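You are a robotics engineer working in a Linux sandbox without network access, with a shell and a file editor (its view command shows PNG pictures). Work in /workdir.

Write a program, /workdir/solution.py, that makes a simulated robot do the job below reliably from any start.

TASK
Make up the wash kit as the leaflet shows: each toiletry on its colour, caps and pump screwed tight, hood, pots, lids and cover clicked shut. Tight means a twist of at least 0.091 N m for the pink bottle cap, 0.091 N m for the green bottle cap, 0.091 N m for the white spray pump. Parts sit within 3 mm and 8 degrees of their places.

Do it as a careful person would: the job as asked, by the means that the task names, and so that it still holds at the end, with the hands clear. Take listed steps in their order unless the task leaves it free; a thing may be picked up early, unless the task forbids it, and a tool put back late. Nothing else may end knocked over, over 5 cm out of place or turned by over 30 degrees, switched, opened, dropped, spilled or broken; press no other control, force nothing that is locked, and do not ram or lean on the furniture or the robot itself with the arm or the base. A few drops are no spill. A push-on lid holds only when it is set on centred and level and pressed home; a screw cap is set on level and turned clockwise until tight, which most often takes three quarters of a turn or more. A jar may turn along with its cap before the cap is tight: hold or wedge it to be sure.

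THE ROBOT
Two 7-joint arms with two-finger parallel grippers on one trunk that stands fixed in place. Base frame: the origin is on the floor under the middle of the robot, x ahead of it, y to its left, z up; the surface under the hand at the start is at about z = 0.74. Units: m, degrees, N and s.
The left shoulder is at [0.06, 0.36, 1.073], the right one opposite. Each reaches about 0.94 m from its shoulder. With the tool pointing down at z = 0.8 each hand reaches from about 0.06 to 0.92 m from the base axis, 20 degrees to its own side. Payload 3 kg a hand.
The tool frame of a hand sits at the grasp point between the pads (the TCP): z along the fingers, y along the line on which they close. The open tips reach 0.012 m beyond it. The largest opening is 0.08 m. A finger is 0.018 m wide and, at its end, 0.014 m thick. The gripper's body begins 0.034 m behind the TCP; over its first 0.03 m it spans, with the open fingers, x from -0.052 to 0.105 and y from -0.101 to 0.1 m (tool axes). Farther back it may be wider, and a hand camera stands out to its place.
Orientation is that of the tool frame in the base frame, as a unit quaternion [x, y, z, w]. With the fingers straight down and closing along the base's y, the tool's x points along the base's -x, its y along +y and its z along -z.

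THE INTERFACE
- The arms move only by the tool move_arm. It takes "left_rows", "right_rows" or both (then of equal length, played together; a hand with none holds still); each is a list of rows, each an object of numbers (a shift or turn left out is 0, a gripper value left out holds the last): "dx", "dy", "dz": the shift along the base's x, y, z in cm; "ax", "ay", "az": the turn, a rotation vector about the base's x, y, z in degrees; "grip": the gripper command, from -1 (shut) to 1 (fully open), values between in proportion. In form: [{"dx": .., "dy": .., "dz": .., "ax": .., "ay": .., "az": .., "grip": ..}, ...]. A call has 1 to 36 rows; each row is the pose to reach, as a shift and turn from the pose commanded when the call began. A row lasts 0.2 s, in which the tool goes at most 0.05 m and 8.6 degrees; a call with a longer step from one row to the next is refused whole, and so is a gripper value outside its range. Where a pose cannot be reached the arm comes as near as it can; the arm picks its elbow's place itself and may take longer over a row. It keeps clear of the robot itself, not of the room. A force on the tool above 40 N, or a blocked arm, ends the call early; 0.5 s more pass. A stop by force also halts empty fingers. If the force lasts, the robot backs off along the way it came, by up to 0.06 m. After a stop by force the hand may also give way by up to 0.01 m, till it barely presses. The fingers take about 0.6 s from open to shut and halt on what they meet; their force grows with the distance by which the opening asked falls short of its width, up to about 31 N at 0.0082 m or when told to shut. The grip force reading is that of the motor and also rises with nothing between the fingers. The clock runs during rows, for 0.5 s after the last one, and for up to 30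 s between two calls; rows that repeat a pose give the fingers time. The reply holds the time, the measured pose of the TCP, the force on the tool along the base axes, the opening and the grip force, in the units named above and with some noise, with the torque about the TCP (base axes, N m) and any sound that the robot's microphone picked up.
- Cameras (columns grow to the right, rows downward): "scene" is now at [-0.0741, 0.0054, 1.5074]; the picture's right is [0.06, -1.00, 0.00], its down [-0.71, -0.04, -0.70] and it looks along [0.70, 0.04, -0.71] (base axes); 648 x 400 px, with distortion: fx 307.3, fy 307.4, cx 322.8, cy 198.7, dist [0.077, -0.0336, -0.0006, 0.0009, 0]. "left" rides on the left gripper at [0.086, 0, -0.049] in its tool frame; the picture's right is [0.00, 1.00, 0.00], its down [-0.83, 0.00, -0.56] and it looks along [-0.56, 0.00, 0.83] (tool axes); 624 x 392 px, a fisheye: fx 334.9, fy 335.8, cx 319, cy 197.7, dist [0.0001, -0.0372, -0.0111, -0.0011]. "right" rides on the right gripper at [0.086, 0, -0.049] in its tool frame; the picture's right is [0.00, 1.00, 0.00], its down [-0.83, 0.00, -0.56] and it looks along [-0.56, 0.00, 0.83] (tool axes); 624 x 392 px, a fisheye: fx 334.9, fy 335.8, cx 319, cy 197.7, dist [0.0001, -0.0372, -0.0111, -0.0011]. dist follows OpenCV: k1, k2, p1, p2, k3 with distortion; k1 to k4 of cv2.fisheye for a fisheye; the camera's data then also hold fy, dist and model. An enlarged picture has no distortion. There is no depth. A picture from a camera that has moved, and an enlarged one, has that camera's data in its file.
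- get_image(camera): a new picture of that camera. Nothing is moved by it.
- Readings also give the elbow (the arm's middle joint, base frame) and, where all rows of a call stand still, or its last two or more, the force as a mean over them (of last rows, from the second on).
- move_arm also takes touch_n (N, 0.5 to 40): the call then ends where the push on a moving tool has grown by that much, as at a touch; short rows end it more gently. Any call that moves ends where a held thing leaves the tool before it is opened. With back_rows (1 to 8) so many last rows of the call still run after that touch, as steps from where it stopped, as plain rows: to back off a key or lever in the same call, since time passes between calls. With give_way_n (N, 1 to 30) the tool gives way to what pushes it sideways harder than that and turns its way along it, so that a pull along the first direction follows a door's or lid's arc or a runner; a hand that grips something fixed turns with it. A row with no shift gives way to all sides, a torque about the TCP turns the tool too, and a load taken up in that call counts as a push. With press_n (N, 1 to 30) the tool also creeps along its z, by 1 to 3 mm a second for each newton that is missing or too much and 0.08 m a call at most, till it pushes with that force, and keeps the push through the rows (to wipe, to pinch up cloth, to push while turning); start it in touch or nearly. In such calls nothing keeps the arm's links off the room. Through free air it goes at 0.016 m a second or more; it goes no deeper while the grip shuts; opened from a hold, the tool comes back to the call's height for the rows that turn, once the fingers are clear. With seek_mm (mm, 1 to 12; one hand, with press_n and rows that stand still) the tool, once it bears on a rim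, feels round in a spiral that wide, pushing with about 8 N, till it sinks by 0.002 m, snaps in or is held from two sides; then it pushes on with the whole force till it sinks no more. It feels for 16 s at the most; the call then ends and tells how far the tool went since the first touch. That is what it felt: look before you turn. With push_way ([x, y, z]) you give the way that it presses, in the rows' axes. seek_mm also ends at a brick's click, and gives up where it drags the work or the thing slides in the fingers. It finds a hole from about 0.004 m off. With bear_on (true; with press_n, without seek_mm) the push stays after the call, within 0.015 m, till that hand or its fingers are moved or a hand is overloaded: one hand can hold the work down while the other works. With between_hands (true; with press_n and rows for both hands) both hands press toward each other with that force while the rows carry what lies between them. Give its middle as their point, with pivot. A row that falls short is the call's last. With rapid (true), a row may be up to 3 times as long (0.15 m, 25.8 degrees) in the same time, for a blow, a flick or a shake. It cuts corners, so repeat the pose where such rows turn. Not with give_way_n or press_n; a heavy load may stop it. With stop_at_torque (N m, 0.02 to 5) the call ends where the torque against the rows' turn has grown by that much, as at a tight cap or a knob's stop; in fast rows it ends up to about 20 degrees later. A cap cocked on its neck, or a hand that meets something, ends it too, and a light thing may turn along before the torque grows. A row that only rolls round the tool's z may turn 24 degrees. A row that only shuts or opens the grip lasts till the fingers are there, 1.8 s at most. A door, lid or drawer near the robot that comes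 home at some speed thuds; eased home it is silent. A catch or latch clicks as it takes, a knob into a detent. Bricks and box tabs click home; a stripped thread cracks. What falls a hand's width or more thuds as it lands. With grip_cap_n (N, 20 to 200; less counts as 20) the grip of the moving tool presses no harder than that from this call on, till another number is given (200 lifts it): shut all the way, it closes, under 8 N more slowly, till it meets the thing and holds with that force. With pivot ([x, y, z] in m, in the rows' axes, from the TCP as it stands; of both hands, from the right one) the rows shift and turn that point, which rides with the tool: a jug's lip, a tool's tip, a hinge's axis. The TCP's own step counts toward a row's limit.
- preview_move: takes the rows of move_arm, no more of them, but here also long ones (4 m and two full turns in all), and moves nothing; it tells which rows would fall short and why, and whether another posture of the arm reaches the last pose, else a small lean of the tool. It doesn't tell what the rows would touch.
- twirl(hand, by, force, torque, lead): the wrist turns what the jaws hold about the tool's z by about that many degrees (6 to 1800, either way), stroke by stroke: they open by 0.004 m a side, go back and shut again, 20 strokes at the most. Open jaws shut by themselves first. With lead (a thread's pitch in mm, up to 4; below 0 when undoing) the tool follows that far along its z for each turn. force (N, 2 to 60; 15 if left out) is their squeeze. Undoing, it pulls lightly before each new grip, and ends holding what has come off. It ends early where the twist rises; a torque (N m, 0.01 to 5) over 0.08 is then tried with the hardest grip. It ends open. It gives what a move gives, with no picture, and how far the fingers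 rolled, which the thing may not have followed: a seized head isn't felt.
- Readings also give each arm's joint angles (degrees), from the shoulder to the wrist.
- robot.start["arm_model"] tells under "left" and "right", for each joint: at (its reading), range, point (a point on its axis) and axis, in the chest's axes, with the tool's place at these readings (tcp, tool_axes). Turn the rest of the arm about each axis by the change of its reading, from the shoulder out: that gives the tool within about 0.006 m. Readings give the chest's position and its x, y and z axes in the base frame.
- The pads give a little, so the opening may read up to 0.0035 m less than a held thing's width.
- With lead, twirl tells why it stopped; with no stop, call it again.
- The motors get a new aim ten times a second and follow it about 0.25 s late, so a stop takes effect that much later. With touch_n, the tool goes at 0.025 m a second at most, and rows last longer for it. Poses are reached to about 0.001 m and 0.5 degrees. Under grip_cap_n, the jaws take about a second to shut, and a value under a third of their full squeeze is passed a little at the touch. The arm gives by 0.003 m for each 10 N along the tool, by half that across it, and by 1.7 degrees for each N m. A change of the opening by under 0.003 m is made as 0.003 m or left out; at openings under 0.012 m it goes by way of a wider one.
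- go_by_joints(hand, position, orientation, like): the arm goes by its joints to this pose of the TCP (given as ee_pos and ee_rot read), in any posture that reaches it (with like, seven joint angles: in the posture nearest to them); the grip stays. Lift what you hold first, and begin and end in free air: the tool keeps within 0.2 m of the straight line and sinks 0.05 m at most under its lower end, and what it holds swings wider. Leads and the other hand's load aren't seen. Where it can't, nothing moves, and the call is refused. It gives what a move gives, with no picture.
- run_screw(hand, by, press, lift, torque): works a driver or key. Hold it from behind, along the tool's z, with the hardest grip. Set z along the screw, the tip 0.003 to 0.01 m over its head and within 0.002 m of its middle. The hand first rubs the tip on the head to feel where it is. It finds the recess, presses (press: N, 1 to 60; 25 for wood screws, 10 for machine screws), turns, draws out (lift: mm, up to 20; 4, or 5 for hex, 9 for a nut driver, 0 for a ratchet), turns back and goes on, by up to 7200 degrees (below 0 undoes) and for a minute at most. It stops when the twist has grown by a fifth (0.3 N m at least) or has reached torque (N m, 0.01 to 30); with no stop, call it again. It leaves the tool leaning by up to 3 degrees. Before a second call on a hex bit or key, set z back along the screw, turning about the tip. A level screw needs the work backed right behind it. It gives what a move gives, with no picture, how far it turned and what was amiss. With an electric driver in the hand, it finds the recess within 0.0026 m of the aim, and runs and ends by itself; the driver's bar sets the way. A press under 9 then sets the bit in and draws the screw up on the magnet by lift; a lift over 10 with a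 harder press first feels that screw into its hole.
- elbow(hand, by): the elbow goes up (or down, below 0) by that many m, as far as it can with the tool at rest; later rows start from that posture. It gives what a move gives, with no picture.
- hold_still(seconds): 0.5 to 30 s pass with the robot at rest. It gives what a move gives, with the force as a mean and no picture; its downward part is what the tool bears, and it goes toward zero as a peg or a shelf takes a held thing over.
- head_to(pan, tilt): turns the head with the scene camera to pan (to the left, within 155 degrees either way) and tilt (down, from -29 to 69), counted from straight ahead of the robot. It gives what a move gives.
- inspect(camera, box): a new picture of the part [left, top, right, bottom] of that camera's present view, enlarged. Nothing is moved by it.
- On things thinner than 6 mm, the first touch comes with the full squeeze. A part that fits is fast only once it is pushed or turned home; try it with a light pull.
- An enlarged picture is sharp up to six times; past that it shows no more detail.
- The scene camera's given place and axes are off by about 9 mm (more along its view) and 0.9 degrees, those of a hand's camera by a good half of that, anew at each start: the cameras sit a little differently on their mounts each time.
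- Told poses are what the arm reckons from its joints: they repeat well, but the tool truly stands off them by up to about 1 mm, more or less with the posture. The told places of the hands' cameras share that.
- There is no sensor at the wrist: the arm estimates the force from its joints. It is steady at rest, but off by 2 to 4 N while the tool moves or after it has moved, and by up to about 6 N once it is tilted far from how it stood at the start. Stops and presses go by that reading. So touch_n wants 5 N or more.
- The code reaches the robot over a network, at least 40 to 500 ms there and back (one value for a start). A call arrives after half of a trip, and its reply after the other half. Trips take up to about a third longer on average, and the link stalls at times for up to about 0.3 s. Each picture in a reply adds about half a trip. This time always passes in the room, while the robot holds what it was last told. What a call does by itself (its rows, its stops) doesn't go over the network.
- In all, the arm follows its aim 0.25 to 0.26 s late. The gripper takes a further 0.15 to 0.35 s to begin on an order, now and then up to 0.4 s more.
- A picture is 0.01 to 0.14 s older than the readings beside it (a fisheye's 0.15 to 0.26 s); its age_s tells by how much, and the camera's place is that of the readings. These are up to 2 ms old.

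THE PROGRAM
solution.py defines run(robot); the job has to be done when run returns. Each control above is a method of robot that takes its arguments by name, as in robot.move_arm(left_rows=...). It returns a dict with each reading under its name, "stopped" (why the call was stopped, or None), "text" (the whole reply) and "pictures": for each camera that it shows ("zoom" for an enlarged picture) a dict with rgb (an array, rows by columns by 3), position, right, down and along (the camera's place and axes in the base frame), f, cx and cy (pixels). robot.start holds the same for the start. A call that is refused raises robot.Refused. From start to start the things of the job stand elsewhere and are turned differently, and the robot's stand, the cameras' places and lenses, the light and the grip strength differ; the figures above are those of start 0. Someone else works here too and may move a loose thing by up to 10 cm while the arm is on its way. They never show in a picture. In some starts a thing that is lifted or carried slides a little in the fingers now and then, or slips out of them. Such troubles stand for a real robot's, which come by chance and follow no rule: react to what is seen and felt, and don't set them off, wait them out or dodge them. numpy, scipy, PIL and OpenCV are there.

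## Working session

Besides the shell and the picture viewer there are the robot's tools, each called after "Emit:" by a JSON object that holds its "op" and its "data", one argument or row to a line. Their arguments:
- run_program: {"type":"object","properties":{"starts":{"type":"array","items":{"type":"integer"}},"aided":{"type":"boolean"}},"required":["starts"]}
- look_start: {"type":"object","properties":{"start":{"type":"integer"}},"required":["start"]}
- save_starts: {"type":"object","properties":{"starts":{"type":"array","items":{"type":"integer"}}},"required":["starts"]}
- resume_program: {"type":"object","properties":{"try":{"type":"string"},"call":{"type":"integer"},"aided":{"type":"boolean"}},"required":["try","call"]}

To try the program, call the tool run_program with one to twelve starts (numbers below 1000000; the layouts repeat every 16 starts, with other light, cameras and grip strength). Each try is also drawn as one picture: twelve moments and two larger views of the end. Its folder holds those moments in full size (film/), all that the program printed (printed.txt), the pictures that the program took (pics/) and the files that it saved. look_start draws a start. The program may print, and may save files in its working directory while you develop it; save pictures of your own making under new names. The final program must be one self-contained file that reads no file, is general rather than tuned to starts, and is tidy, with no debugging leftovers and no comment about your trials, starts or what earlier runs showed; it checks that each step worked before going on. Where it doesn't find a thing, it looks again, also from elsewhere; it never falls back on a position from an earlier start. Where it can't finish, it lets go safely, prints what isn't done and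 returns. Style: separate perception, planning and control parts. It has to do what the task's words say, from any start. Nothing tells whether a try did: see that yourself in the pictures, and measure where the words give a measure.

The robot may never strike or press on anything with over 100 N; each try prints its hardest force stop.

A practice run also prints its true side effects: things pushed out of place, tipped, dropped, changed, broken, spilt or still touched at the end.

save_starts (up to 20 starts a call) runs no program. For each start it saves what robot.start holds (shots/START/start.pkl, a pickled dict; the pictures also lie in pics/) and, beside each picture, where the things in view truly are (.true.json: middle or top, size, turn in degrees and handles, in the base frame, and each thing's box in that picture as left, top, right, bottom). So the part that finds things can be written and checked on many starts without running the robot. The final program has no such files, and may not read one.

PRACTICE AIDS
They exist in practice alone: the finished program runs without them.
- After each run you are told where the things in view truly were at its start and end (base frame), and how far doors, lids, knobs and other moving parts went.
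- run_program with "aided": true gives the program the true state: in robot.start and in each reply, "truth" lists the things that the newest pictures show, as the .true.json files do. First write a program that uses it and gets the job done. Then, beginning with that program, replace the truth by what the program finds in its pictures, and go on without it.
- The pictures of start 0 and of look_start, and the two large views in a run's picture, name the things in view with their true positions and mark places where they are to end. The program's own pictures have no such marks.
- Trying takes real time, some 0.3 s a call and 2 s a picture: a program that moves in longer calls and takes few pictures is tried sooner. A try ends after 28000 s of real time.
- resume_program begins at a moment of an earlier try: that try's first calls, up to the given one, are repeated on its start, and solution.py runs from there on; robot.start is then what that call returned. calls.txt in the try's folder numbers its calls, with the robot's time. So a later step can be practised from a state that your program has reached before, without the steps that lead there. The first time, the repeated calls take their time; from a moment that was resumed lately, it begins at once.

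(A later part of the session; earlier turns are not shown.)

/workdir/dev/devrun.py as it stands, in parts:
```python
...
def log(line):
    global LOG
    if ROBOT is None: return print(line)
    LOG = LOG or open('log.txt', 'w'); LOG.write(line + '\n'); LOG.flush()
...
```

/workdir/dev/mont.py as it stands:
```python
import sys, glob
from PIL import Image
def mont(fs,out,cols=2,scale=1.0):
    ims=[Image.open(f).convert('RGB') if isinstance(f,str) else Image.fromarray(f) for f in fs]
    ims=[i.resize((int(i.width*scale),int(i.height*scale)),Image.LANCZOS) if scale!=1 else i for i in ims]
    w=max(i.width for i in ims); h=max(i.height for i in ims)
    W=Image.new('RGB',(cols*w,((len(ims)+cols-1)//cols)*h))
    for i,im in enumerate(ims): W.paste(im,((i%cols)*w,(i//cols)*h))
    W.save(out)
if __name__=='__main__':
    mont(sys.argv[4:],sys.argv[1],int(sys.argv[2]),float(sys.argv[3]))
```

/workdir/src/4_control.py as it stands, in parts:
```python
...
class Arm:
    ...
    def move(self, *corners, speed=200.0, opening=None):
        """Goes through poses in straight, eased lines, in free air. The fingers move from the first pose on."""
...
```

```bash
cd /workdir; cat > dev/lg.sh <<'E'
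#!/bin/bash
# lg.sh RUN FROM TO : log lines between calls
awk -v a=$2 -v b=${3:-99999} '{ if ($1 ~ /^#/) n=substr($1,2)+0; if (n>=a && n<=b) print }' runs/$1/log.txt | grep -v "^  File\|^    [a-z~^ ]*[~^]\+$\|^    [a-z]\|^Traceback\|true move.*tilt [012] " | cut -c1-${W:-170}
E
chmod +x dev/lg.sh; for s in 3 7; do echo "--- $s"; dev/lg.sh 035_start$s 58 150| grep -v "identified.*None\|search"; done; grep -h "TRUE SLIDE\|left the tool\|SLID" runs/035*/log.txt
```

```text
--- 3
#59 touched left 739.40 739.04 (550.0 10.0 739.0 y0.0)
#59 calibrated left 10 (705.9 -18.8 739.2 y-95.3) 0.12 [-2.4 5.8 2.5] 1.00
#62 touched right 739.58 738.89 (550.0 -70.0 738.9 y0.0)
#62 calibrated right 10 (707.1 -18.5 739.1 y-95.4) 0.17 [-1.3 -0.0 16.4] 1.00
== step 0 done; resume ck01 at call 62; t 140 cpu 39
#62 arrange: case (707.1 -18.5 739.1 y-95.4) -> (670.0 0.0 739.1 y-90.0) rack pull 15.00
#65   saw case (705.9 -19.4 739.4 y-95.9) 1.00 moved [-1.2 -1.0 0.2] -0.47 ERR [-0.1 -0.4] -1
#66   plan case left 0.38 take [-5.9 -0.0 0.0] put [0.0 -0.0 0.0] at [80.5 -27.0 29.0] drop 0.00
#68   saw case (706.6 -18.3 739.9 y-95.4) 0.99 moved [0.7 1.1 0.7] 0.54 ERR [0.6 0.7] -0
#71   took case error [-0.0 0.1 -0.7] 33.90 | w2.4 f[0.1 0.3 1.2] 
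#75   saw first short divider (849.3 301.6 747.4 y-84.6) 0.91 moved [-1.8 -0.8 0.2] 0.33 ERR [37.3 30.6] 0
#75 TROUBLE there is no way to take the first short divider | w10.4 f[0.6 -1.1 1.5] 
#77   saw first short divider (849.4 301.9 747.4 y-84.6) 0.90 moved [0.0 0.3 0.2] -0.02 ERR [37.4 30.9] 0
#77 TROUBLE there is no way to take the first short divider | w10.4 f[1.2 -0.7 0.7] 
#79   saw first short divider (850.0 301.8 747.4 y-84.6) 0.90 moved [0.6 -0.1 0.2] 0.01 ERR [38.0 30.8] 0
#79 TROUBLE there is no way to take the first short divider | w10.4 f[1.1 -0.7 0.7] 
#81   saw first short divider (849.8 302.0 747.4 y-84.6) 0.91 moved [-0.2 0.1 0.2] 0.01 ERR [37.8 31.0] 0
#81 TROUBLE there is no way to take the first short divider | w10.4 f[0.5 -0.6 0.9] 
<run_path>.Trouble: there is no way to take the first short divider

--- 7
#58 touched right 739.28 738.78 (550.0 -100.0 738.8 y0.0)
#58 calibrated right 10 (696.1 1.6 739.0 y-109.5) 0.13 [4.6 1.8 7.6] 1.00
== step 0 done; resume ck01 at call 58; t 138 cpu 37
#58 arrange: case (696.1 1.6 739.0 y-109.5) -> (670.0 0.0 739.0 y-90.0) rack pull 40.00
#61   saw green bottle (714.1 246.7 738.9 y-90.0) 1.00 moved [0.7 -0.1 -0.2] -0.00 ERR [0.1 0.7] 12
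#62   plan green bottle left 0.03 take [-15.0 -0.0 0.0] put [-15.0 -0.0 0.0] at [0.0 0.0 76.5] drop 0
#64   saw green bottle (714.1 246.6 738.9 y-90.0) 1.00 moved [-0.0 -0.2 -0.2] 0.00 ERR [0.1 0.6] 12
#67   took green bottle error [0.4 -0.0 -0.3] 19.00 | w19.4 f[-0.1 1.0 0.2] 
#68   in hand green bottle 1.00 [0.1 0.5 0.1] [-0.0 -0.4 -0.0]
#70   carried green bottle 1.00 [-0.0 0.1 -0.4] [-0.0 -0.2 0.0]
#71   over [-0.2 -0.2 0.1] [0.1 -0.2 -0.2]
#72   lowered [0.4 -0.4 0.3] [-0.0 -0.2 -0.2] | w19.4 f[-1.8 0.9 5.2] 
#75   saw case (695.4 1.8 739.2 y-109.4) 1.00 moved [-0.8 0.2 -0.0] 0.06 ERR [-0.6 0.8] -0
#76   plan case left 0.30 take [-19.4 -0.0 0.0] put [0.0 -0.0 0.0] at [80.5 -27.0 29.0] drop 0.00
#78   saw case (695.5 1.9 739.0 y-109.5) 1.00 moved [0.1 0.0 -0.1] -0.01 ERR [-0.5 0.9] -0
#81   took case error [0.4 0.4 0.6] 32.20 | w2.6 f[-1.7 0.6 1.5] 
#85   saw first short divider (805.7 333.2 747.0 y-100.7) 0.90 moved [0.0 0.1 -0.2] 0.12 ERR [-0.3 1.2] 0
#86   plan first short divider left 0.99 take [-100.7 -0.0 0.0] put [-100.7 -0.0 0.0] at [0.0 0.0 21.0] drop 0.00
#88   saw first short divider (806.2 332.9 747.2 y-100.7) 0.90 moved [0.5 -0.3 0.0] -0.01 ERR [0.2 0.9] 0
#91   took first short divider error [-0.2 -0.1 0.1] 31.30 | w3.6 f[-1.4 0.2 1.5] 
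== step 1 done; resume ck02 at call 93; t 192 cpu 1
#95   saw case (669.6 0.2 739.2 y-90.2) 1.00 moved [-0.4 0.2 0.1] -0.19 ERR [-0.4 0.2] -0
#97   saw long divider (845.0 325.9 747.1 y-100.7) 0.90 moved [-0.7 0.1 -0.1] -0.08 ERR [0.0 -0.1] 0
#98   plan long divider left 2.23 take [-100.7 -0.0 0.0] put [-90.2 -0.0 0.0] at [14.0 0.0 21.0] drop 0.00
#100   saw long divider (844.9 325.9 747.2 y-100.8) 0.90 moved [-0.1 -0.0 -0.0] -0.06 ERR [-0.1 -0.1] 0
#103   took long divider error [-0.4 -0.2 0.1] 31.90 | w3.2 f[-0.4 0.9 1.1] 
#104   in hand long divider 0.70 [0.4 0.2 -0.1] [0.0 0.1 0.0]
#106   carried long divider 0.88 [0.1 0.0 1.9] [0.0 1.1 0.0]
#106   SLID
#107   saw case (669.6 -0.0 739.5 y-90.2) 0.91 moved [-0.0 -0.2 0.3] 0.00 ERR [-0.4 -0.0] -0
#108   over [-0.3 -0.2 0.2] [-0.1 -0.1 0.1]
      true move long divider [668.0 0.0 782.0] -> [669.0 -2.0 770.0] tilt 3 yaw -90.0
#109   lowered [0.5 -1.1 14.2] [-0.4 0.2 -0.0] | w3.1 f[0.4 -0.7 -0.5] touch
      true move long divider [669.0 -2.0 770.0] -> [669.0 -1.0 763.0] tilt 7 yaw -90.0
#110   urged [0.0 0.4 9.0] | w3.2 f[-1.5 0.9 7.4] 
      true move long divider [668.0 -1.0 768.0] -> [669.0 0.0 781.0] tilt 5 yaw -90.0
#113   over [-0.2 -0.3 0.1] [0.0 0.0 -0.0]
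      true move long divider [669.0 0.0 780.0] -> [669.0 -2.0 764.0] tilt 7 yaw -90.0
#114   lowered [0.5 -0.5 9.5] [-0.0 -0.1 -0.0] | w3.1 f[-0.8 0.7 0.8] touch
#115   urged [0.0 -0.4 9.1] | w3.1 f[-0.7 0.1 9.3] 
      true move long divider [669.0 -2.0 769.0] -> [670.0 0.0 781.0] tilt 5 yaw -90.0
#117   over [0.0 0.0 0.8] [0.1 -0.2 -0.0]
      true move long divider [670.0 0.0 781.0] -> [670.0 -1.0 764.0] tilt 7 yaw -90.0
#118   lowered [0.3 -0.1 9.1] [-0.0 0.2 0.1] | w3.1 f[-0.5 0.3 0.0] touch
#119   urged [0.2 -0.2 8.9] | w3.1 f[-2.1 1.7 9.7] 
      true move long divider [670.0 -1.0 768.0] -> [667.0 -1.0 781.0] tilt 5 yaw -90.0
#123   over [-0.2 0.2 0.6] [0.2 -0.1 0.1]
      true move long divider [667.0 0.0 781.0] -> [668.0 -2.0 764.0] tilt 7 yaw -90.0
#124   lowered [0.2 -0.8 9.2] [0.0 0.1 -0.0] | w3.1 f[-1.2 0.6 0.4] touch
#125   urged [-0.3 -0.3 8.9] | w3.1 f[-0.3 -0.2 7.2] 
      true move long divider [667.0 -1.0 768.0] -> [669.0 1.0 781.0] tilt 5 yaw -90.0
#128   over [0.1 0.2 -0.0] [-0.0 0.1 -0.0]
      true move long divider [669.0 1.0 781.0] -> [669.0 0.0 763.0] tilt 7 yaw -90.0
#129   lowered [0.3 -0.4 8.2] [0.4 -0.2 0.1] | w3.1 f[-0.9 0.4 0.7] touch
#130   urged [-0.3 -0.8 6.2] | w3.1 f[-0.1 -1.8 7.0] 
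      true move long divider [668.0 -1.0 766.0] -> [669.0 -1.0 782.0] tilt 4 yaw -90.0
#132   over [0.1 0.0 0.7] [-0.0 -0.1 -0.0]
      true move long divider [669.0 -1.0 782.0] -> [669.0 -3.0 765.0] tilt 6 yaw -90.0
#133   lowered [0.4 -0.4 10.1] [-0.2 -0.3 -0.0] | w3.1 f[-0.8 1.2 0.4] touch
#134   urged [0.3 -0.1 8.7] | w3.1 f[-1.7 2.3 9.8] 
#135 TROUBLE the long divider does not go in | w3.1 f[-0.1 0.6 -1.3] 
      true move long divider [669.0 -3.0 768.0] -> [844.0 325.0 781.0] tilt 7 yaw -101.0
      true move long divider [844.0 325.0 781.0] -> [844.0 325.0 766.0] tilt 6 yaw -100.0
      true move long divider [844.0 325.0 766.0] -> [843.0 324.0 758.0] tilt 9 yaw -101.0
#140   saw case (668.9 -0.7 739.2 y-89.8) 1.00 moved [-0.7 -0.7 0.0] 0.37 ERR [-0.1 0.3] 0
#142   saw long divider (841.2 324.1 747.1 y-101.0) 0.44 moved [-3.7 -1.8 -0.1] -0.28 ERR [-1.8 0.1] -0
#144   saw long divider (844.7 327.4 747.2 y-101.0) 0.52 moved [-0.3 1.5 0.0] -0.28 ERR [1.7 3.4] -0
#146   saw long divider (841.2 323.9 747.2 y-101.0) 0.48 moved [-3.7 -2.0 -0.0] -0.25 ERR [-1.8 -0.1] -0
#146 TROUBLE the long divider is not where it was | w11.1 f[-0.4 -1.0 0.1] 
#150   identified long divider (844.4 326.8 739.2 y-101.0) 0.00 ERR [1.4 2.8] -0
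#82   SLID
      TRUE SLIDE first short divider [-1.3 1.3 0.5] tilt 1
#155   SLID
      TRUE SLIDE second short divider [-1.4 1.4 0.7] tilt 0
#209   SLID
      TRUE SLIDE second short divider [-1.4 0.6 0.5] tilt 1
#257   SLID
#349   SLID
#372   SLID
      stopped #782 stopped in row 5 (right hand): the held thing left the tool; the commanded pose is now the measured one
      TRUE SLIDE second short divider [-0.9 1.2 -1.2] tilt 0
#106   SLID
#107   SLID
```

```bash
cd /workdir; echo "--- 6"; dev/lg.sh 035_start6 45 201| grep -v "identified.*None\|search\|calibrated\|  over" | grep -v "identified [^fsl]\|identified soap" | head -70; echo "--- 8"; dev/lg.sh 035_start8 59 110| grep -v "identified.*None\|search" | head -30; echo "--- 9";  dev/lg.sh 035_start9 57 135| grep -v "identified.*None\|search\|  over"| grep -i "plan\|arrange\|TROUBLE\|CHECK\|saw second"; echo "--- 10"; grep "arrange\|plan\|TROU\|identified" runs/035_start10/log.txt | cut -c1-150
```

```text
--- 6
#53   identified long divider (864.3 256.5 746.4 y-91.8) 0.58 ERR [0.3 -0.5] 0
#53   identified first short divider (784.8 260.1 746.5 y-92.6) 0.79 ERR [0.8 1.1] -1
#53   identified second short divider (783.8 259.3 746.5 y-91.8) 0.84 ERR [-0.2 0.3] 0
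#53   identified first nozzle (691.8 -228.1 746.6 y-90.0) 0.96 ERR [-0.2 -0.1] 
#53   identified second nozzle (688.3 -286.2 746.6 y-90.0) 0.94 ERR [0.3 -0.2] 
#61   identified long divider (864.5 256.3 746.3 y-92.1) 0.64 ERR [0.5 -0.7] -0
#63 touched left 739.80 738.33 (600.0 160.0 738.3 y0.0)
#66 touched right 739.04 738.73 (600.0 -50.0 738.7 y0.0)
== step 0 done; resume ck01 at call 66; t 172 cpu 41
#66 arrange: case (756.1 -20.7 738.8 y-71.9) -> (670.0 0.0 738.8 y-90.0) rack pull 25.00
#69   saw case (755.9 -20.7 738.4 y-71.8) 1.00 moved [-0.2 -0.0 -0.1] 0.03 ERR [-0.1 -0.7] 0
#70   plan case left 0.51 take [-71.8 -0.0 0.0] put [-90.0 -0.0 0.0] at [0.0 -53.5 29.0] drop 0.00
#72   saw case (755.9 -20.9 738.4 y-71.9) 0.99 moved [-0.0 -0.2 -0.1] -0.06 ERR [-0.1 -0.9] 0
#75   took case error [-0.1 0.1 0.2] 34.00 | w2.5 f[1.1 1.2 1.3] 
#79   saw second short divider (784.4 259.5 746.4 y-91.9) 0.87 moved [0.7 0.2 -0.0] -0.05 ERR [0.4 0.5] 0
#80   plan second short divider left 0.84 take [-91.9 -0.0 0.0] put [-91.9 -0.0 0.0] at [0.0 0.0 21.0] drop 0.00
#82   saw second short divider (783.5 259.4 746.5 y-91.8) 0.53 moved [-0.9 -0.1 -0.0] 0.05 ERR [-0.5 0.4] 0
#82 TROUBLE the second short divider is not where it was | w18.3 f[0.3 1.1 -0.1] 
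#84   identified second short divider (864.8 283.1 746.5 y-92.0) 0.65 ERR [40.8 25.1] -0
#86   saw first short divider (784.2 259.5 746.4 y-91.8) 0.84 moved [-0.6 -0.6 -0.1] 0.71 ERR [0.2 0.5] 0
#87   plan first short divider left 0.84 take [-91.8 -0.0 0.0] put [-91.8 -0.0 0.0] at [0.0 0.0 21.0] drop 0.00
#89   saw first short divider (783.8 259.5 746.5 y-91.9) 0.58 moved [-0.4 0.0 0.0] -0.02 ERR [-0.2 0.5] 0
#92   took first short divider error [0.2 0.3 -0.5] 33.70 | w3.7 f[0.3 -0.1 1.0] 
== step 1 done; resume ck02 at call 94; t 231 cpu 2
#96   saw case (670.0 0.7 738.5 y-89.9) 1.00 moved [0.0 0.7 0.0] 0.09 ERR [0.0 -0.3] 0
#98   saw long divider (840.0 257.3 746.4 y-92.0) 0.52 moved [0.4 0.2 -0.1] 0.08 ERR [-0.0 0.3] -0
#100   saw long divider (840.0 257.7 746.4 y-91.9) 0.63 moved [0.5 0.6 -0.1] 0.16 ERR [0.0 0.7] 0
#101   plan long divider left 2.43 take [-91.9 -0.0 0.0] put [-89.9 -0.0 0.0] at [0.0 0.0 21.0] drop 0.00
#103   saw long divider (839.6 257.8 746.5 y-91.8) 0.61 moved [-0.5 0.0 0.0] 0.12 ERR [-0.4 0.8] 0
#106   took long divider error [0.0 0.4 -0.1] 34.00 | w3.1 f[0.6 0.1 1.7] 
#107   in hand long divider 0.53 [0.0 0.1 0.0] [0.0 -0.0 0.0]
#109   carried long divider 0.61 [0.0 -0.0 0.7] [0.0 0.1 -0.0]
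#110   saw case (670.1 0.7 738.6 y-89.9) 0.92 moved [0.0 -0.0 0.2] -0.03 ERR [0.1 -0.3] 0
#114   lowered [0.4 -0.4 -0.1] [-0.1 -0.2 -0.1] | w3.1 f[0.5 -0.9 1.7] touch
#117   saw case (670.1 -0.6 738.5 y-89.9) 1.00 moved [0.1 -1.3 -0.0] -0.00 ERR [0.1 -0.6] 0
#117   saw long divider (670.4 -0.6 742.5 y-89.9) 0.88 moved [0.2 -0.0 0.0] 0.06 ERR [0.4 -0.6] 0
#117   CHECK long divider [0.0 0.2] 0.06
== step 2 done; resume ck03 at call 117; t 275 cpu 1
#119   saw case (670.2 -0.5 738.4 y-89.9) 1.00 moved [0.0 0.1 -0.1] 0.02 ERR [0.2 -0.5] 0
#121   saw first short divider (759.6 260.0 746.3 y-92.4) 0.74 moved [0.8 -0.5 -0.2] -0.54 ERR [0.6 -0.0] -0
#121 TROUBLE there is no way to take the first short divider | w11.2 f[0.2 0.2 1.0] 
#123   saw case (670.4 -0.6 738.6 y-89.9) 1.00 moved [0.2 -0.0 0.1] 0.02 ERR [0.4 -0.6] 0
#125   saw first short divider (759.7 260.0 746.4 y-91.9) 0.74 moved [0.1 0.1 -0.1] 0.51 ERR [0.7 0.0] 0
#126   plan first short divider left 9.87 take [-91.9 -0.0 0.0] put [0.1 -0.0 0.0] at [-20.0 0.0 21.0] drop 0.00
#128   saw first short divider (758.8 259.8 746.5 y-91.8) 0.58 moved [-0.9 -0.2 0.0] 0.08 ERR [-0.2 -0.2] 0
#131   took first short divider error [-0.4 0.2 0.0] 34.40 | w3.1 f[1.3 0.4 1.7] 
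#132   in hand first short divider 0.51 [0.1 0.1 -0.0] [-0.0 -0.0 0.1]
#134   carried first short divider 0.51 [-0.0 0.0 0.1] [-0.0 -0.1 -0.1]
#135   saw case (670.3 -0.3 738.7 y-89.9) 1.00 moved [-0.1 0.3 0.2] -0.05 ERR [0.3 -0.3] 0
#137   lowered [0.3 -0.5 0.1] [0.3 0.1 -0.1] | w3.1 f[-0.6 0.6 2.0] touch
#140   saw case (671.2 -0.2 738.4 y-90.2) 1.00 moved [0.9 0.0 -0.0] -0.25 ERR [0.2 -0.2] -0
#140   saw first short divider (672.5 27.2 742.5 y-0.1) 0.87 moved [1.2 0.4 -0.0] 0.08 ERR [1.5 0.2] -0
#140   CHECK first short divider [1.2 0.4] 0.08
== step 3 done; resume ck04 at call 140; t 315 cpu 1
#142   saw second short divider (839.8 284.0 746.5 y-92.0) 0.00 moved [0.0 0.0 0.0] 0.00 ERR [41.8 25.0] -0
#144   saw second short divider (839.8 284.0 746.5 y-92.0) 0.00 moved [0.0 0.0 0.0] 0.00 ERR [41.8 25.0] -0
#146   saw second short divider (839.8 284.0 746.5 y-92.0) 0.00 moved [0.0 0.0 0.0] 0.00 ERR [41.8 25.0] -0
#146 TROUBLE the second short divider is not where it was | w11.2 f[0.1 -0.2 0.7] 
#150   identified second short divider (799.3 257.8 746.5 y-91.8) 0.77 ERR [1.3 -1.2] 0
#152   saw second short divider (799.3 258.8 746.3 y-91.7) 0.68 moved [0.0 1.0 -0.2] 0.13 ERR [1.3 -0.2] 0
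#153   plan second short divider left 1.11 take [-91.7 -0.0 0.0] put [-91.7 -0.0 0.0] at [0.0 0.0 21.0] drop 0.00
#155   saw second short divider (798.1 258.9 746.4 y-91.8) 0.57 moved [-1.2 0.0 -0.0] -0.13 ERR [0.1 -0.1] 0
#158   took second short divider error [-0.1 0.1 -0.4] 33.50 | w3.7 f[-1.3 2.3 2.1] 
== step 4 done; resume ck05 at call 160; t 354 cpu 1
#162   saw case (671.3 -0.3 738.4 y-90.2) 1.00 moved [0.1 -0.1 -0.1] -0.03 ERR [0.3 -0.3] -0
#164   saw second short divider (824.6 257.5 746.2 y-91.6) 0.79 moved [1.5 -0.5 -0.3] 0.22 ERR [0.6 0.5] 0
#165   plan second short divider left 0.78 take [-91.6 -0.0 0.0] put [-0.2 -0.0 0.0] at [-20.0 0.0 21.0] drop 0.00
#167   saw second short divider (823.4 257.3 746.5 y-91.6) 0.50 moved [-1.1 -0.2 0.0] -0.04 ERR [-0.6 0.3] 0
#167 TROUBLE the second short divider is not where it was | w17.7 f[0.6 1.9 0.2] 
#171   identified second short divider (825.0 258.2 746.4 y-91.9) 0.82 ERR [1.0 1.2] 0
--- 8
#61   saw green bottle (744.8 203.5 736.3 y-90.0) 0.90 moved [2.7 -0.4 -0.3] -0.00 ERR [1.8 1.5] 2
#62   plan green bottle left 0.09 take [0.0 -0.0 0.0] put [0.0 -0.0 0.0] at [0.0 0.0 76.5] drop 0
#64   saw green bottle (745.3 204.1 736.4 y-90.0) 1.00 moved [0.5 0.7 -0.2] -0.00 ERR [2.3 2.1] 2
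#67   took green bottle error [-0.1 -0.2 -0.7] 18.30 | w19.4 f[-1.1 -2.4 3.8] 
#68   in hand green bottle 0.96 [0.7 0.6 0.3] [0.0 0.1 -0.0]
#70   carried green bottle 0.99 [0.1 -0.0 -0.6] [0.0 0.1 0.0]
#71   over [0.2 0.1 -0.3] [-0.0 0.2 0.2]
#72   lowered [0.5 0.1 1.3] [-0.0 0.2 0.2] | w19.4 f[0.5 -1.4 0.8] touch
#75   saw case (700.4 3.9 737.0 y-103.0) 1.00 moved [2.8 0.5 0.4] 0.12 ERR [2.4 0.9] 0
#76   plan case left 0.37 take [-13.0 -0.0 0.0] put [-14.0 -0.0 0.0] at [-80.5 27.0 29.0] drop 0.00
#78   saw case (700.5 3.8 736.6 y-103.1) 1.00 moved [0.1 -0.0 -0.0] -0.15 ERR [2.5 0.8] -0
#81   took case error [0.1 0.0 0.1] 31.40 | w6.1 f[-0.2 0.8 -0.1] 
#82 TROUBLE the fingers did not close on the case | w19.0 f[-0.4 0.8 -1.5] 
#84   saw case (700.0 1.6 736.9 y-103.1) 1.00 moved [-0.5 -2.2 0.3] 0.02 ERR [2.0 0.6] -0
#85   plan case left 0.37 take [-13.1 -0.0 0.0] put [-14.0 -0.0 0.0] at [-80.5 27.0 29.0] drop 0.00
#87   saw case (700.1 1.6 736.7 y-103.2) 1.00 moved [0.1 -0.0 0.1] -0.11 ERR [2.1 0.6] -0
#90   took case error [-0.5 -0.0 -0.2] 30.90 | w6.1 f[0.0 -1.7 0.5] 
#91 TROUBLE the fingers did not close on the case | w19.0 f[0.6 -2.0 0.7] 
#93   saw case (699.9 -0.9 736.7 y-103.0) 1.00 moved [-0.1 -2.5 0.1] 0.20 ERR [1.9 1.1] 0
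#94   plan case left 0.37 take [-13.0 -0.0 0.0] put [-14.0 -0.0 0.0] at [-80.5 27.0 29.0] drop 0.00
#96   saw case (700.0 -1.1 736.7 y-103.1) 1.00 moved [0.0 -0.2 0.1] -0.11 ERR [2.0 0.9] -0
#99   took case error [-0.5 0.3 -0.4] 31.10 | w6.1 f[0.5 -1.1 1.0] 
#100 TROUBLE the fingers did not close on the case | w19.0 f[1.1 -0.6 0.2] 
#102   saw case (699.8 -2.9 736.9 y-103.0) 1.00 moved [-0.2 -1.8 0.3] 0.07 ERR [1.8 1.1] -0
#103   plan case left 0.37 take [-13.0 -0.0 0.0] put [-14.0 -0.0 0.0] at [-80.5 27.0 29.0] drop 0.00
#105   saw case (699.6 -3.4 736.8 y-103.1) 1.00 moved [-0.2 -0.5 0.2] -0.11 ERR [1.6 0.6] -0
#108   took case error [-0.4 -0.2 -0.0] 30.60 | w6.1 f[-1.2 0.5 2.1] 
#109 TROUBLE the fingers did not close on the case | w19.0 f[-0.3 -0.9 1.3] 
<run_path>.Trouble: the fingers did not close on the case

--- 9
#58 arrange: case (775.1 -2.4 739.4 y-62.9) -> (670.0 0.0 739.4 y-97.0) rack pull 0.00
#62   plan case left 0.59 take [27.1 -0.0 0.0] put [-7.0 -0.0 0.0] at [-80.5 27.0 29.0] drop 0.00
#74   plan long divider left 2.85 take [-85.2 -0.0 0.0] put [-97.0 -0.0 0.0] at [14.0 0.0 21.0] drop 0.00
#93   CHECK long divider [-3.1 -0.1] -0.05
#98   plan first short divider left 4.54 take [94.8 -0.0 0.0] put [172.9 -0.0 0.0] at [-20.0 0.0 21.0] drop 0.00
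#115   CHECK first short divider [1.6 0.2] -0.23
#119   saw second short divider (758.4 243.9 747.0 y-85.1) 0.88 moved [-0.3 0.6 0.1] -0.05 ERR [0.4 -1.1] -0
#119 TROUBLE there is no way to take the second short divider | w11.3 f[-1.1 -0.3 1.5] 
#123   saw second short divider (758.5 243.6 747.2 y-85.2) 0.88 moved [0.1 -0.3 0.3] -0.05 ERR [0.5 -1.4] -0
#123 TROUBLE there is no way to take the second short divider | w11.3 f[-0.1 0.5 2.3] 
#127   saw second short divider (758.5 243.9 747.2 y-85.1) 0.88 moved [-0.0 0.3 0.2] 0.02 ERR [0.5 -1.1] -0
#127 TROUBLE there is no way to take the second short divider | w11.3 f[0.4 0.2 2.8] 
#131   saw second short divider (758.4 243.8 747.1 y-85.3) 0.88 moved [-0.1 -0.1 0.2] -0.11 ERR [0.4 -1.2] -0
#131 TROUBLE there is no way to take the second short divider | w11.3 f[-1.4 0.1 2.1] 
<run_path>.Trouble: there is no way to take the second short divider
--- 10
#53   identified cover (872.6 -307.4 739.3 y-98.1) 0.92
#53   identified pink bottle (611.9 64.5 739.1 y-90.0) 0.84 ERR [-0.1 0.5] -7
#53   identified green bottle (690.3 209.7 739.0 y-90.0) 0.86 ERR [0.3 0.7] 4
#53   identified blue bottle (690.9 308.8 739.0 y-90.0) 0.77 ERR [0.9 0.8] -30
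#53   identified long divider (856.8 236.6 747.1 y-93.5) 0.67 ERR [0.8 -0.4] -0
#53   identified first short divider (777.1 241.7 747.1 y-93.5) 0.79 ERR [1.1 -0.3] -0
#53   identified second short divider (817.0 239.1 747.1 y-93.3) 0.77 ERR [1.0 0.1] -0
#53   identified tube (650.8 461.7 739.1 y-82.9) 0.86 ERR [0.8 0.7] -4
#53   identified orange pot (621.9 140.6 739.1 y-90.0) 0.94 ERR [-0.1 0.6] 
#53   identified purple pot (823.0 403.4 739.0 y-90.0) 0.94
#53   identified pot lid (559.0 -379.6 739.0 y-90.0) 0.87
#53   identified soap holder (596.6 254.4 739.2 y-95.2) 0.92 ERR [0.6 1.4] -0
#53   identified soap lid (757.6 -222.5 739.2 y-107.4) 0.95
#53   identified soap (611.9 313.2 739.2 y-87.3) 0.87 ERR [-0.1 1.2] 1
#53   identified pump (888.6 -43.4 751.2 y-90.0) 0.71 ERR [204.6 324.6] 
#53   identified pink cap (650.0 -143.9 739.1 y-90.0) 0.92 ERR [0.0 1.1] 
#53   identified green cap (590.4 -44.3 739.1 y-90.0) 0.94 ERR [-0.6 0.7] 
#53   identified hood (569.2 -227.7 739.1 y-90.0) 0.87
#53   identified first nozzle (667.3 -232.4 747.3 y-90.0) 0.96 ERR [-0.7 0.6] 
#53   identified second nozzle (674.2 -290.0 747.3 y-90.0) 0.94 ERR [-0.8 1.0] 
#58 arrange: case (736.3 -16.5 739.2 y-88.1) -> (736.3 -16.5 739.2 y-88.1) rack pull 20.00
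#62   plan second short divider left 1.56 take [-93.6 -0.0 0.0] put [-93.6 -0.0 0.0] at [0.0 0.0 21.0] drop 0.00
#74   plan long divider left 2.65 take [-93.4 -0.0 0.0] put [-88.2 -0.0 0.0] at [-14.0 0.0 21.0] drop 0.00
#113   plan first short divider left 0.57 take [-93.6 -0.0 0.0] put [2.0 -0.0 0.0] at [-20.0 0.0 21.0] drop 0.00
#132   plan second short divider left 1.06 take [-93.5 -0.0 0.0] put [-93.5 -0.0 0.0] at [0.0 0.0 21.0] drop 0.00
#144   plan second short divider left 0.94 take [-93.4 -0.0 0.0] put [1.9 -0.0 0.0] at [-20.0 0.0 21.0] drop 0.00
#163   plan pink bottle left 0.14 take [-24.0 -0.0 0.0] put [-28.0 -0.0 0.0] at [0.0 0.0 76.5] drop 0.00
#182   plan green bottle left 1.39 take [-62.0 15.0 0.0] put [-58.0 15.0 0.0] at [0.2 0.1 78.4] drop 0.00
#201   plan blue bottle left 2.66 take [-32.0 15.0 -0.0] put [-58.0 15.0 0.0] at [0.2 0.1 78.4] drop 0.00
#220 TROUBLE there is no way to take the first nozzle | w27.0 f[-0.8 0.8 0.2] 
#224 TROUBLE there is no way to take the first nozzle | w27.0 f[-0.6 -1.6 2.1] 
#228 TROUBLE there is no way to take the first nozzle | w27.0 f[0.7 -0.5 0.7] 
#232 TROUBLE there is no way to take the first nozzle | w27.0 f[-0.1 -0.1 0.9] 
```

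```bash
cd /workdir; grep "calibrated\|touched" runs/035_start*/log.txt | grep "left\|right" | cut -c10-130; python3 dev/mont.py pics/m.png 3 0.8 runs/035_start6/fit0098.jpg runs/035_start6/fit0082.jpg runs/035_start6/fit0132.jpg runs/035_start7/fit0104.jpg runs/035_start7/fit0106.jpg runs/035_start9/fit0119.jpg
```

```text
start10/log.txt:#26 calibrated right 10 (736.3 -16.5 739.3 y-88.1) 0.16 [7.4 3.2 4.5] 1.00
start10/log.txt:#53 calibrated left 10 (737.2 -16.3 739.1 y-88.1) 0.13 [0.6 -1.7 1.1] 1.00
start10/log.txt:#55 touched left 739.39 739.08 (700.0 130.0 739.1 y0.0)
start10/log.txt:#55 calibrated left 10 (737.2 -16.3 739.2 y-88.1) 0.13 [0.6 -1.6 1.0] 1.00
start10/log.txt:#58 touched right 739.18 739.31 (550.0 -130.0 739.3 y0.0)
start10/log.txt:#58 calibrated right 10 (736.3 -16.5 739.2 y-88.1) 0.17 [7.4 3.2 4.6] 1.00
start3/log.txt:#26 calibrated right 10 (707.1 -18.4 738.9 y-95.4) 0.15 [-1.3 -0.1 16.5] 1.00
start3/log.txt:#53 calibrated left 10 (705.9 -18.8 739.0 y-95.3) 0.12 [-2.3 5.7 2.6] 1.00
start3/log.txt:#59 touched left 739.40 739.04 (550.0 10.0 739.0 y0.0)
start3/log.txt:#59 calibrated left 10 (705.9 -18.8 739.2 y-95.3) 0.12 [-2.4 5.8 2.5] 1.00
start3/log.txt:#62 touched right 739.58 738.89 (550.0 -70.0 738.9 y0.0)
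start3/log.txt:#62 calibrated right 10 (707.1 -18.5 739.1 y-95.4) 0.17 [-1.3 -0.0 16.4] 1.00
start4/log.txt:#26 calibrated right 10 (754.9 11.4 740.1 y-81.4) 0.16 [5.1 -2.2 -9.8] 1.00
start4/log.txt:#53 calibrated left 10 (753.5 11.5 738.4 y-81.4) 0.16 [1.2 3.7 -11.8] 1.00
start4/log.txt:#55 touched left 739.50 738.36 (550.0 120.0 738.4 y0.0)
start4/log.txt:#55 calibrated left 10 (753.5 11.5 738.6 y-81.4) 0.16 [1.2 3.9 -11.9] 1.00
start4/log.txt:#58 touched right 739.69 740.06 (640.0 -100.0 740.1 y0.0)
start4/log.txt:#58 calibrated right 10 (754.9 11.4 739.8 y-81.4) 0.16 [5.1 -2.4 -9.5] 1.00
start5/log.txt:#26 calibrated right 10 (753.3 5.0 737.9 y-94.4) 0.13 [-5.0 9.0 2.2] 1.00
start5/log.txt:#53 calibrated left 10 (753.4 3.7 738.6 y-94.6) 0.17 [4.1 -3.0 -5.0] 1.00
start5/log.txt:#55 touched left 739.49 738.64 (550.0 130.0 738.6 y0.0)
start5/log.txt:#55 calibrated left 10 (753.4 3.7 738.8 y-94.6) 0.17 [4.1 -2.8 -5.1] 1.00
start5/log.txt:#58 touched right 738.49 737.89 (570.0 -130.0 737.9 y0.0)
start5/log.txt:#58 calibrated right 10 (753.3 5.0 738.0 y-94.4) 0.12 [-5.0 9.1 2.1] 1.00
start6/log.txt:#26 calibrated right 10 (756.2 -20.7 738.7 y-71.9) 0.11 [-0.4 2.8 1.6] 1.00
start6/log.txt:#53 calibrated left 10 (756.0 -20.6 738.3 y-71.9) 0.12 [4.2 -1.3 4.3] 1.00
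start6/log.txt:#63 touched left 739.80 738.33 (600.0 160.0 738.3 y0.0)
start6/log.txt:#63 calibrated left 10 (755.9 -20.6 738.5 y-71.9) 0.12 [4.2 -1.2 4.2] 1.00
start6/log.txt:#66 touched right 739.04 738.73 (600.0 -50.0 738.7 y0.0)
start6/log.txt:#66 calibrated right 10 (756.1 -20.7 738.8 y-71.9) 0.11 [-0.3 2.8 1.5] 1.00
start7/log.txt:#26 calibrated right 10 (696.1 1.6 738.8 y-109.5) 0.13 [4.6 1.7 7.8] 1.00
start7/log.txt:#53 calibrated left 10 (695.3 1.7 739.1 y-109.5) 0.14 [-4.3 0.8 -13.6] 1.00
start7/log.txt:#55 touched left 739.20 739.08 (630.0 120.0 739.1 y0.0)
start7/log.txt:#55 calibrated left 10 (695.2 1.7 739.2 y-109.5) 0.14 [-4.3 0.8 -13.7] 1.00
start7/log.txt:#58 touched right 739.28 738.78 (550.0 -100.0 738.8 y0.0)
start7/log.txt:#58 calibrated right 10 (696.1 1.6 739.0 y-109.5) 0.13 [4.6 1.8 7.6] 1.00
start8/log.txt:#26 calibrated right 10 (697.6 3.4 736.9 y-103.1) 0.15 [-0.9 -1.2 -7.5] 1.00
start8/log.txt:#53 calibrated left 10 (700.2 3.9 736.4 y-102.9) 0.18 [1.6 -4.6 6.9] 1.00
start8/log.txt:#55 touched left 739.90 736.42 (620.0 110.0 736.4 y0.0)
start8/log.txt:#55 calibrated left 10 (700.2 3.9 736.6 y-102.9) 0.18 [1.6 -4.6 6.8] 1.00
start8/log.txt:#58 touched right 739.17 736.93 (550.0 -180.0 736.9 y0.0)
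start8/log.txt:#58 calibrated right 10 (697.6 3.4 737.2 y-103.1) 0.15 [-0.9 -1.0 -7.7] 1.00
start9/log.txt:#26 calibrated right 10 (775.2 -2.4 739.2 y-62.9) 0.14 [-0.4 1.4 -0.8] 1.01
start9/log.txt:#53 calibrated left 10 (775.7 -3.9 738.7 y-62.9) 0.12 [2.1 -6.5 -6.1] 1.00
start9/log.txt:#55 touched left 739.20 738.74 (660.0 100.0 738.7 y0.0)
start9/log.txt:#55 calibrated left 10 (775.6 -3.9 738.9 y-62.9) 0.12 [2.1 -6.4 -6.2] 1.00
start9/log.txt:#58 touched right 739.70 739.21 (630.0 -60.0 739.2 y0.0)
start9/log.txt:#58 calibrated right 10 (775.1 -2.4 739.4 y-62.9) 0.14 [-0.4 1.5 -1.0] 1.01
```

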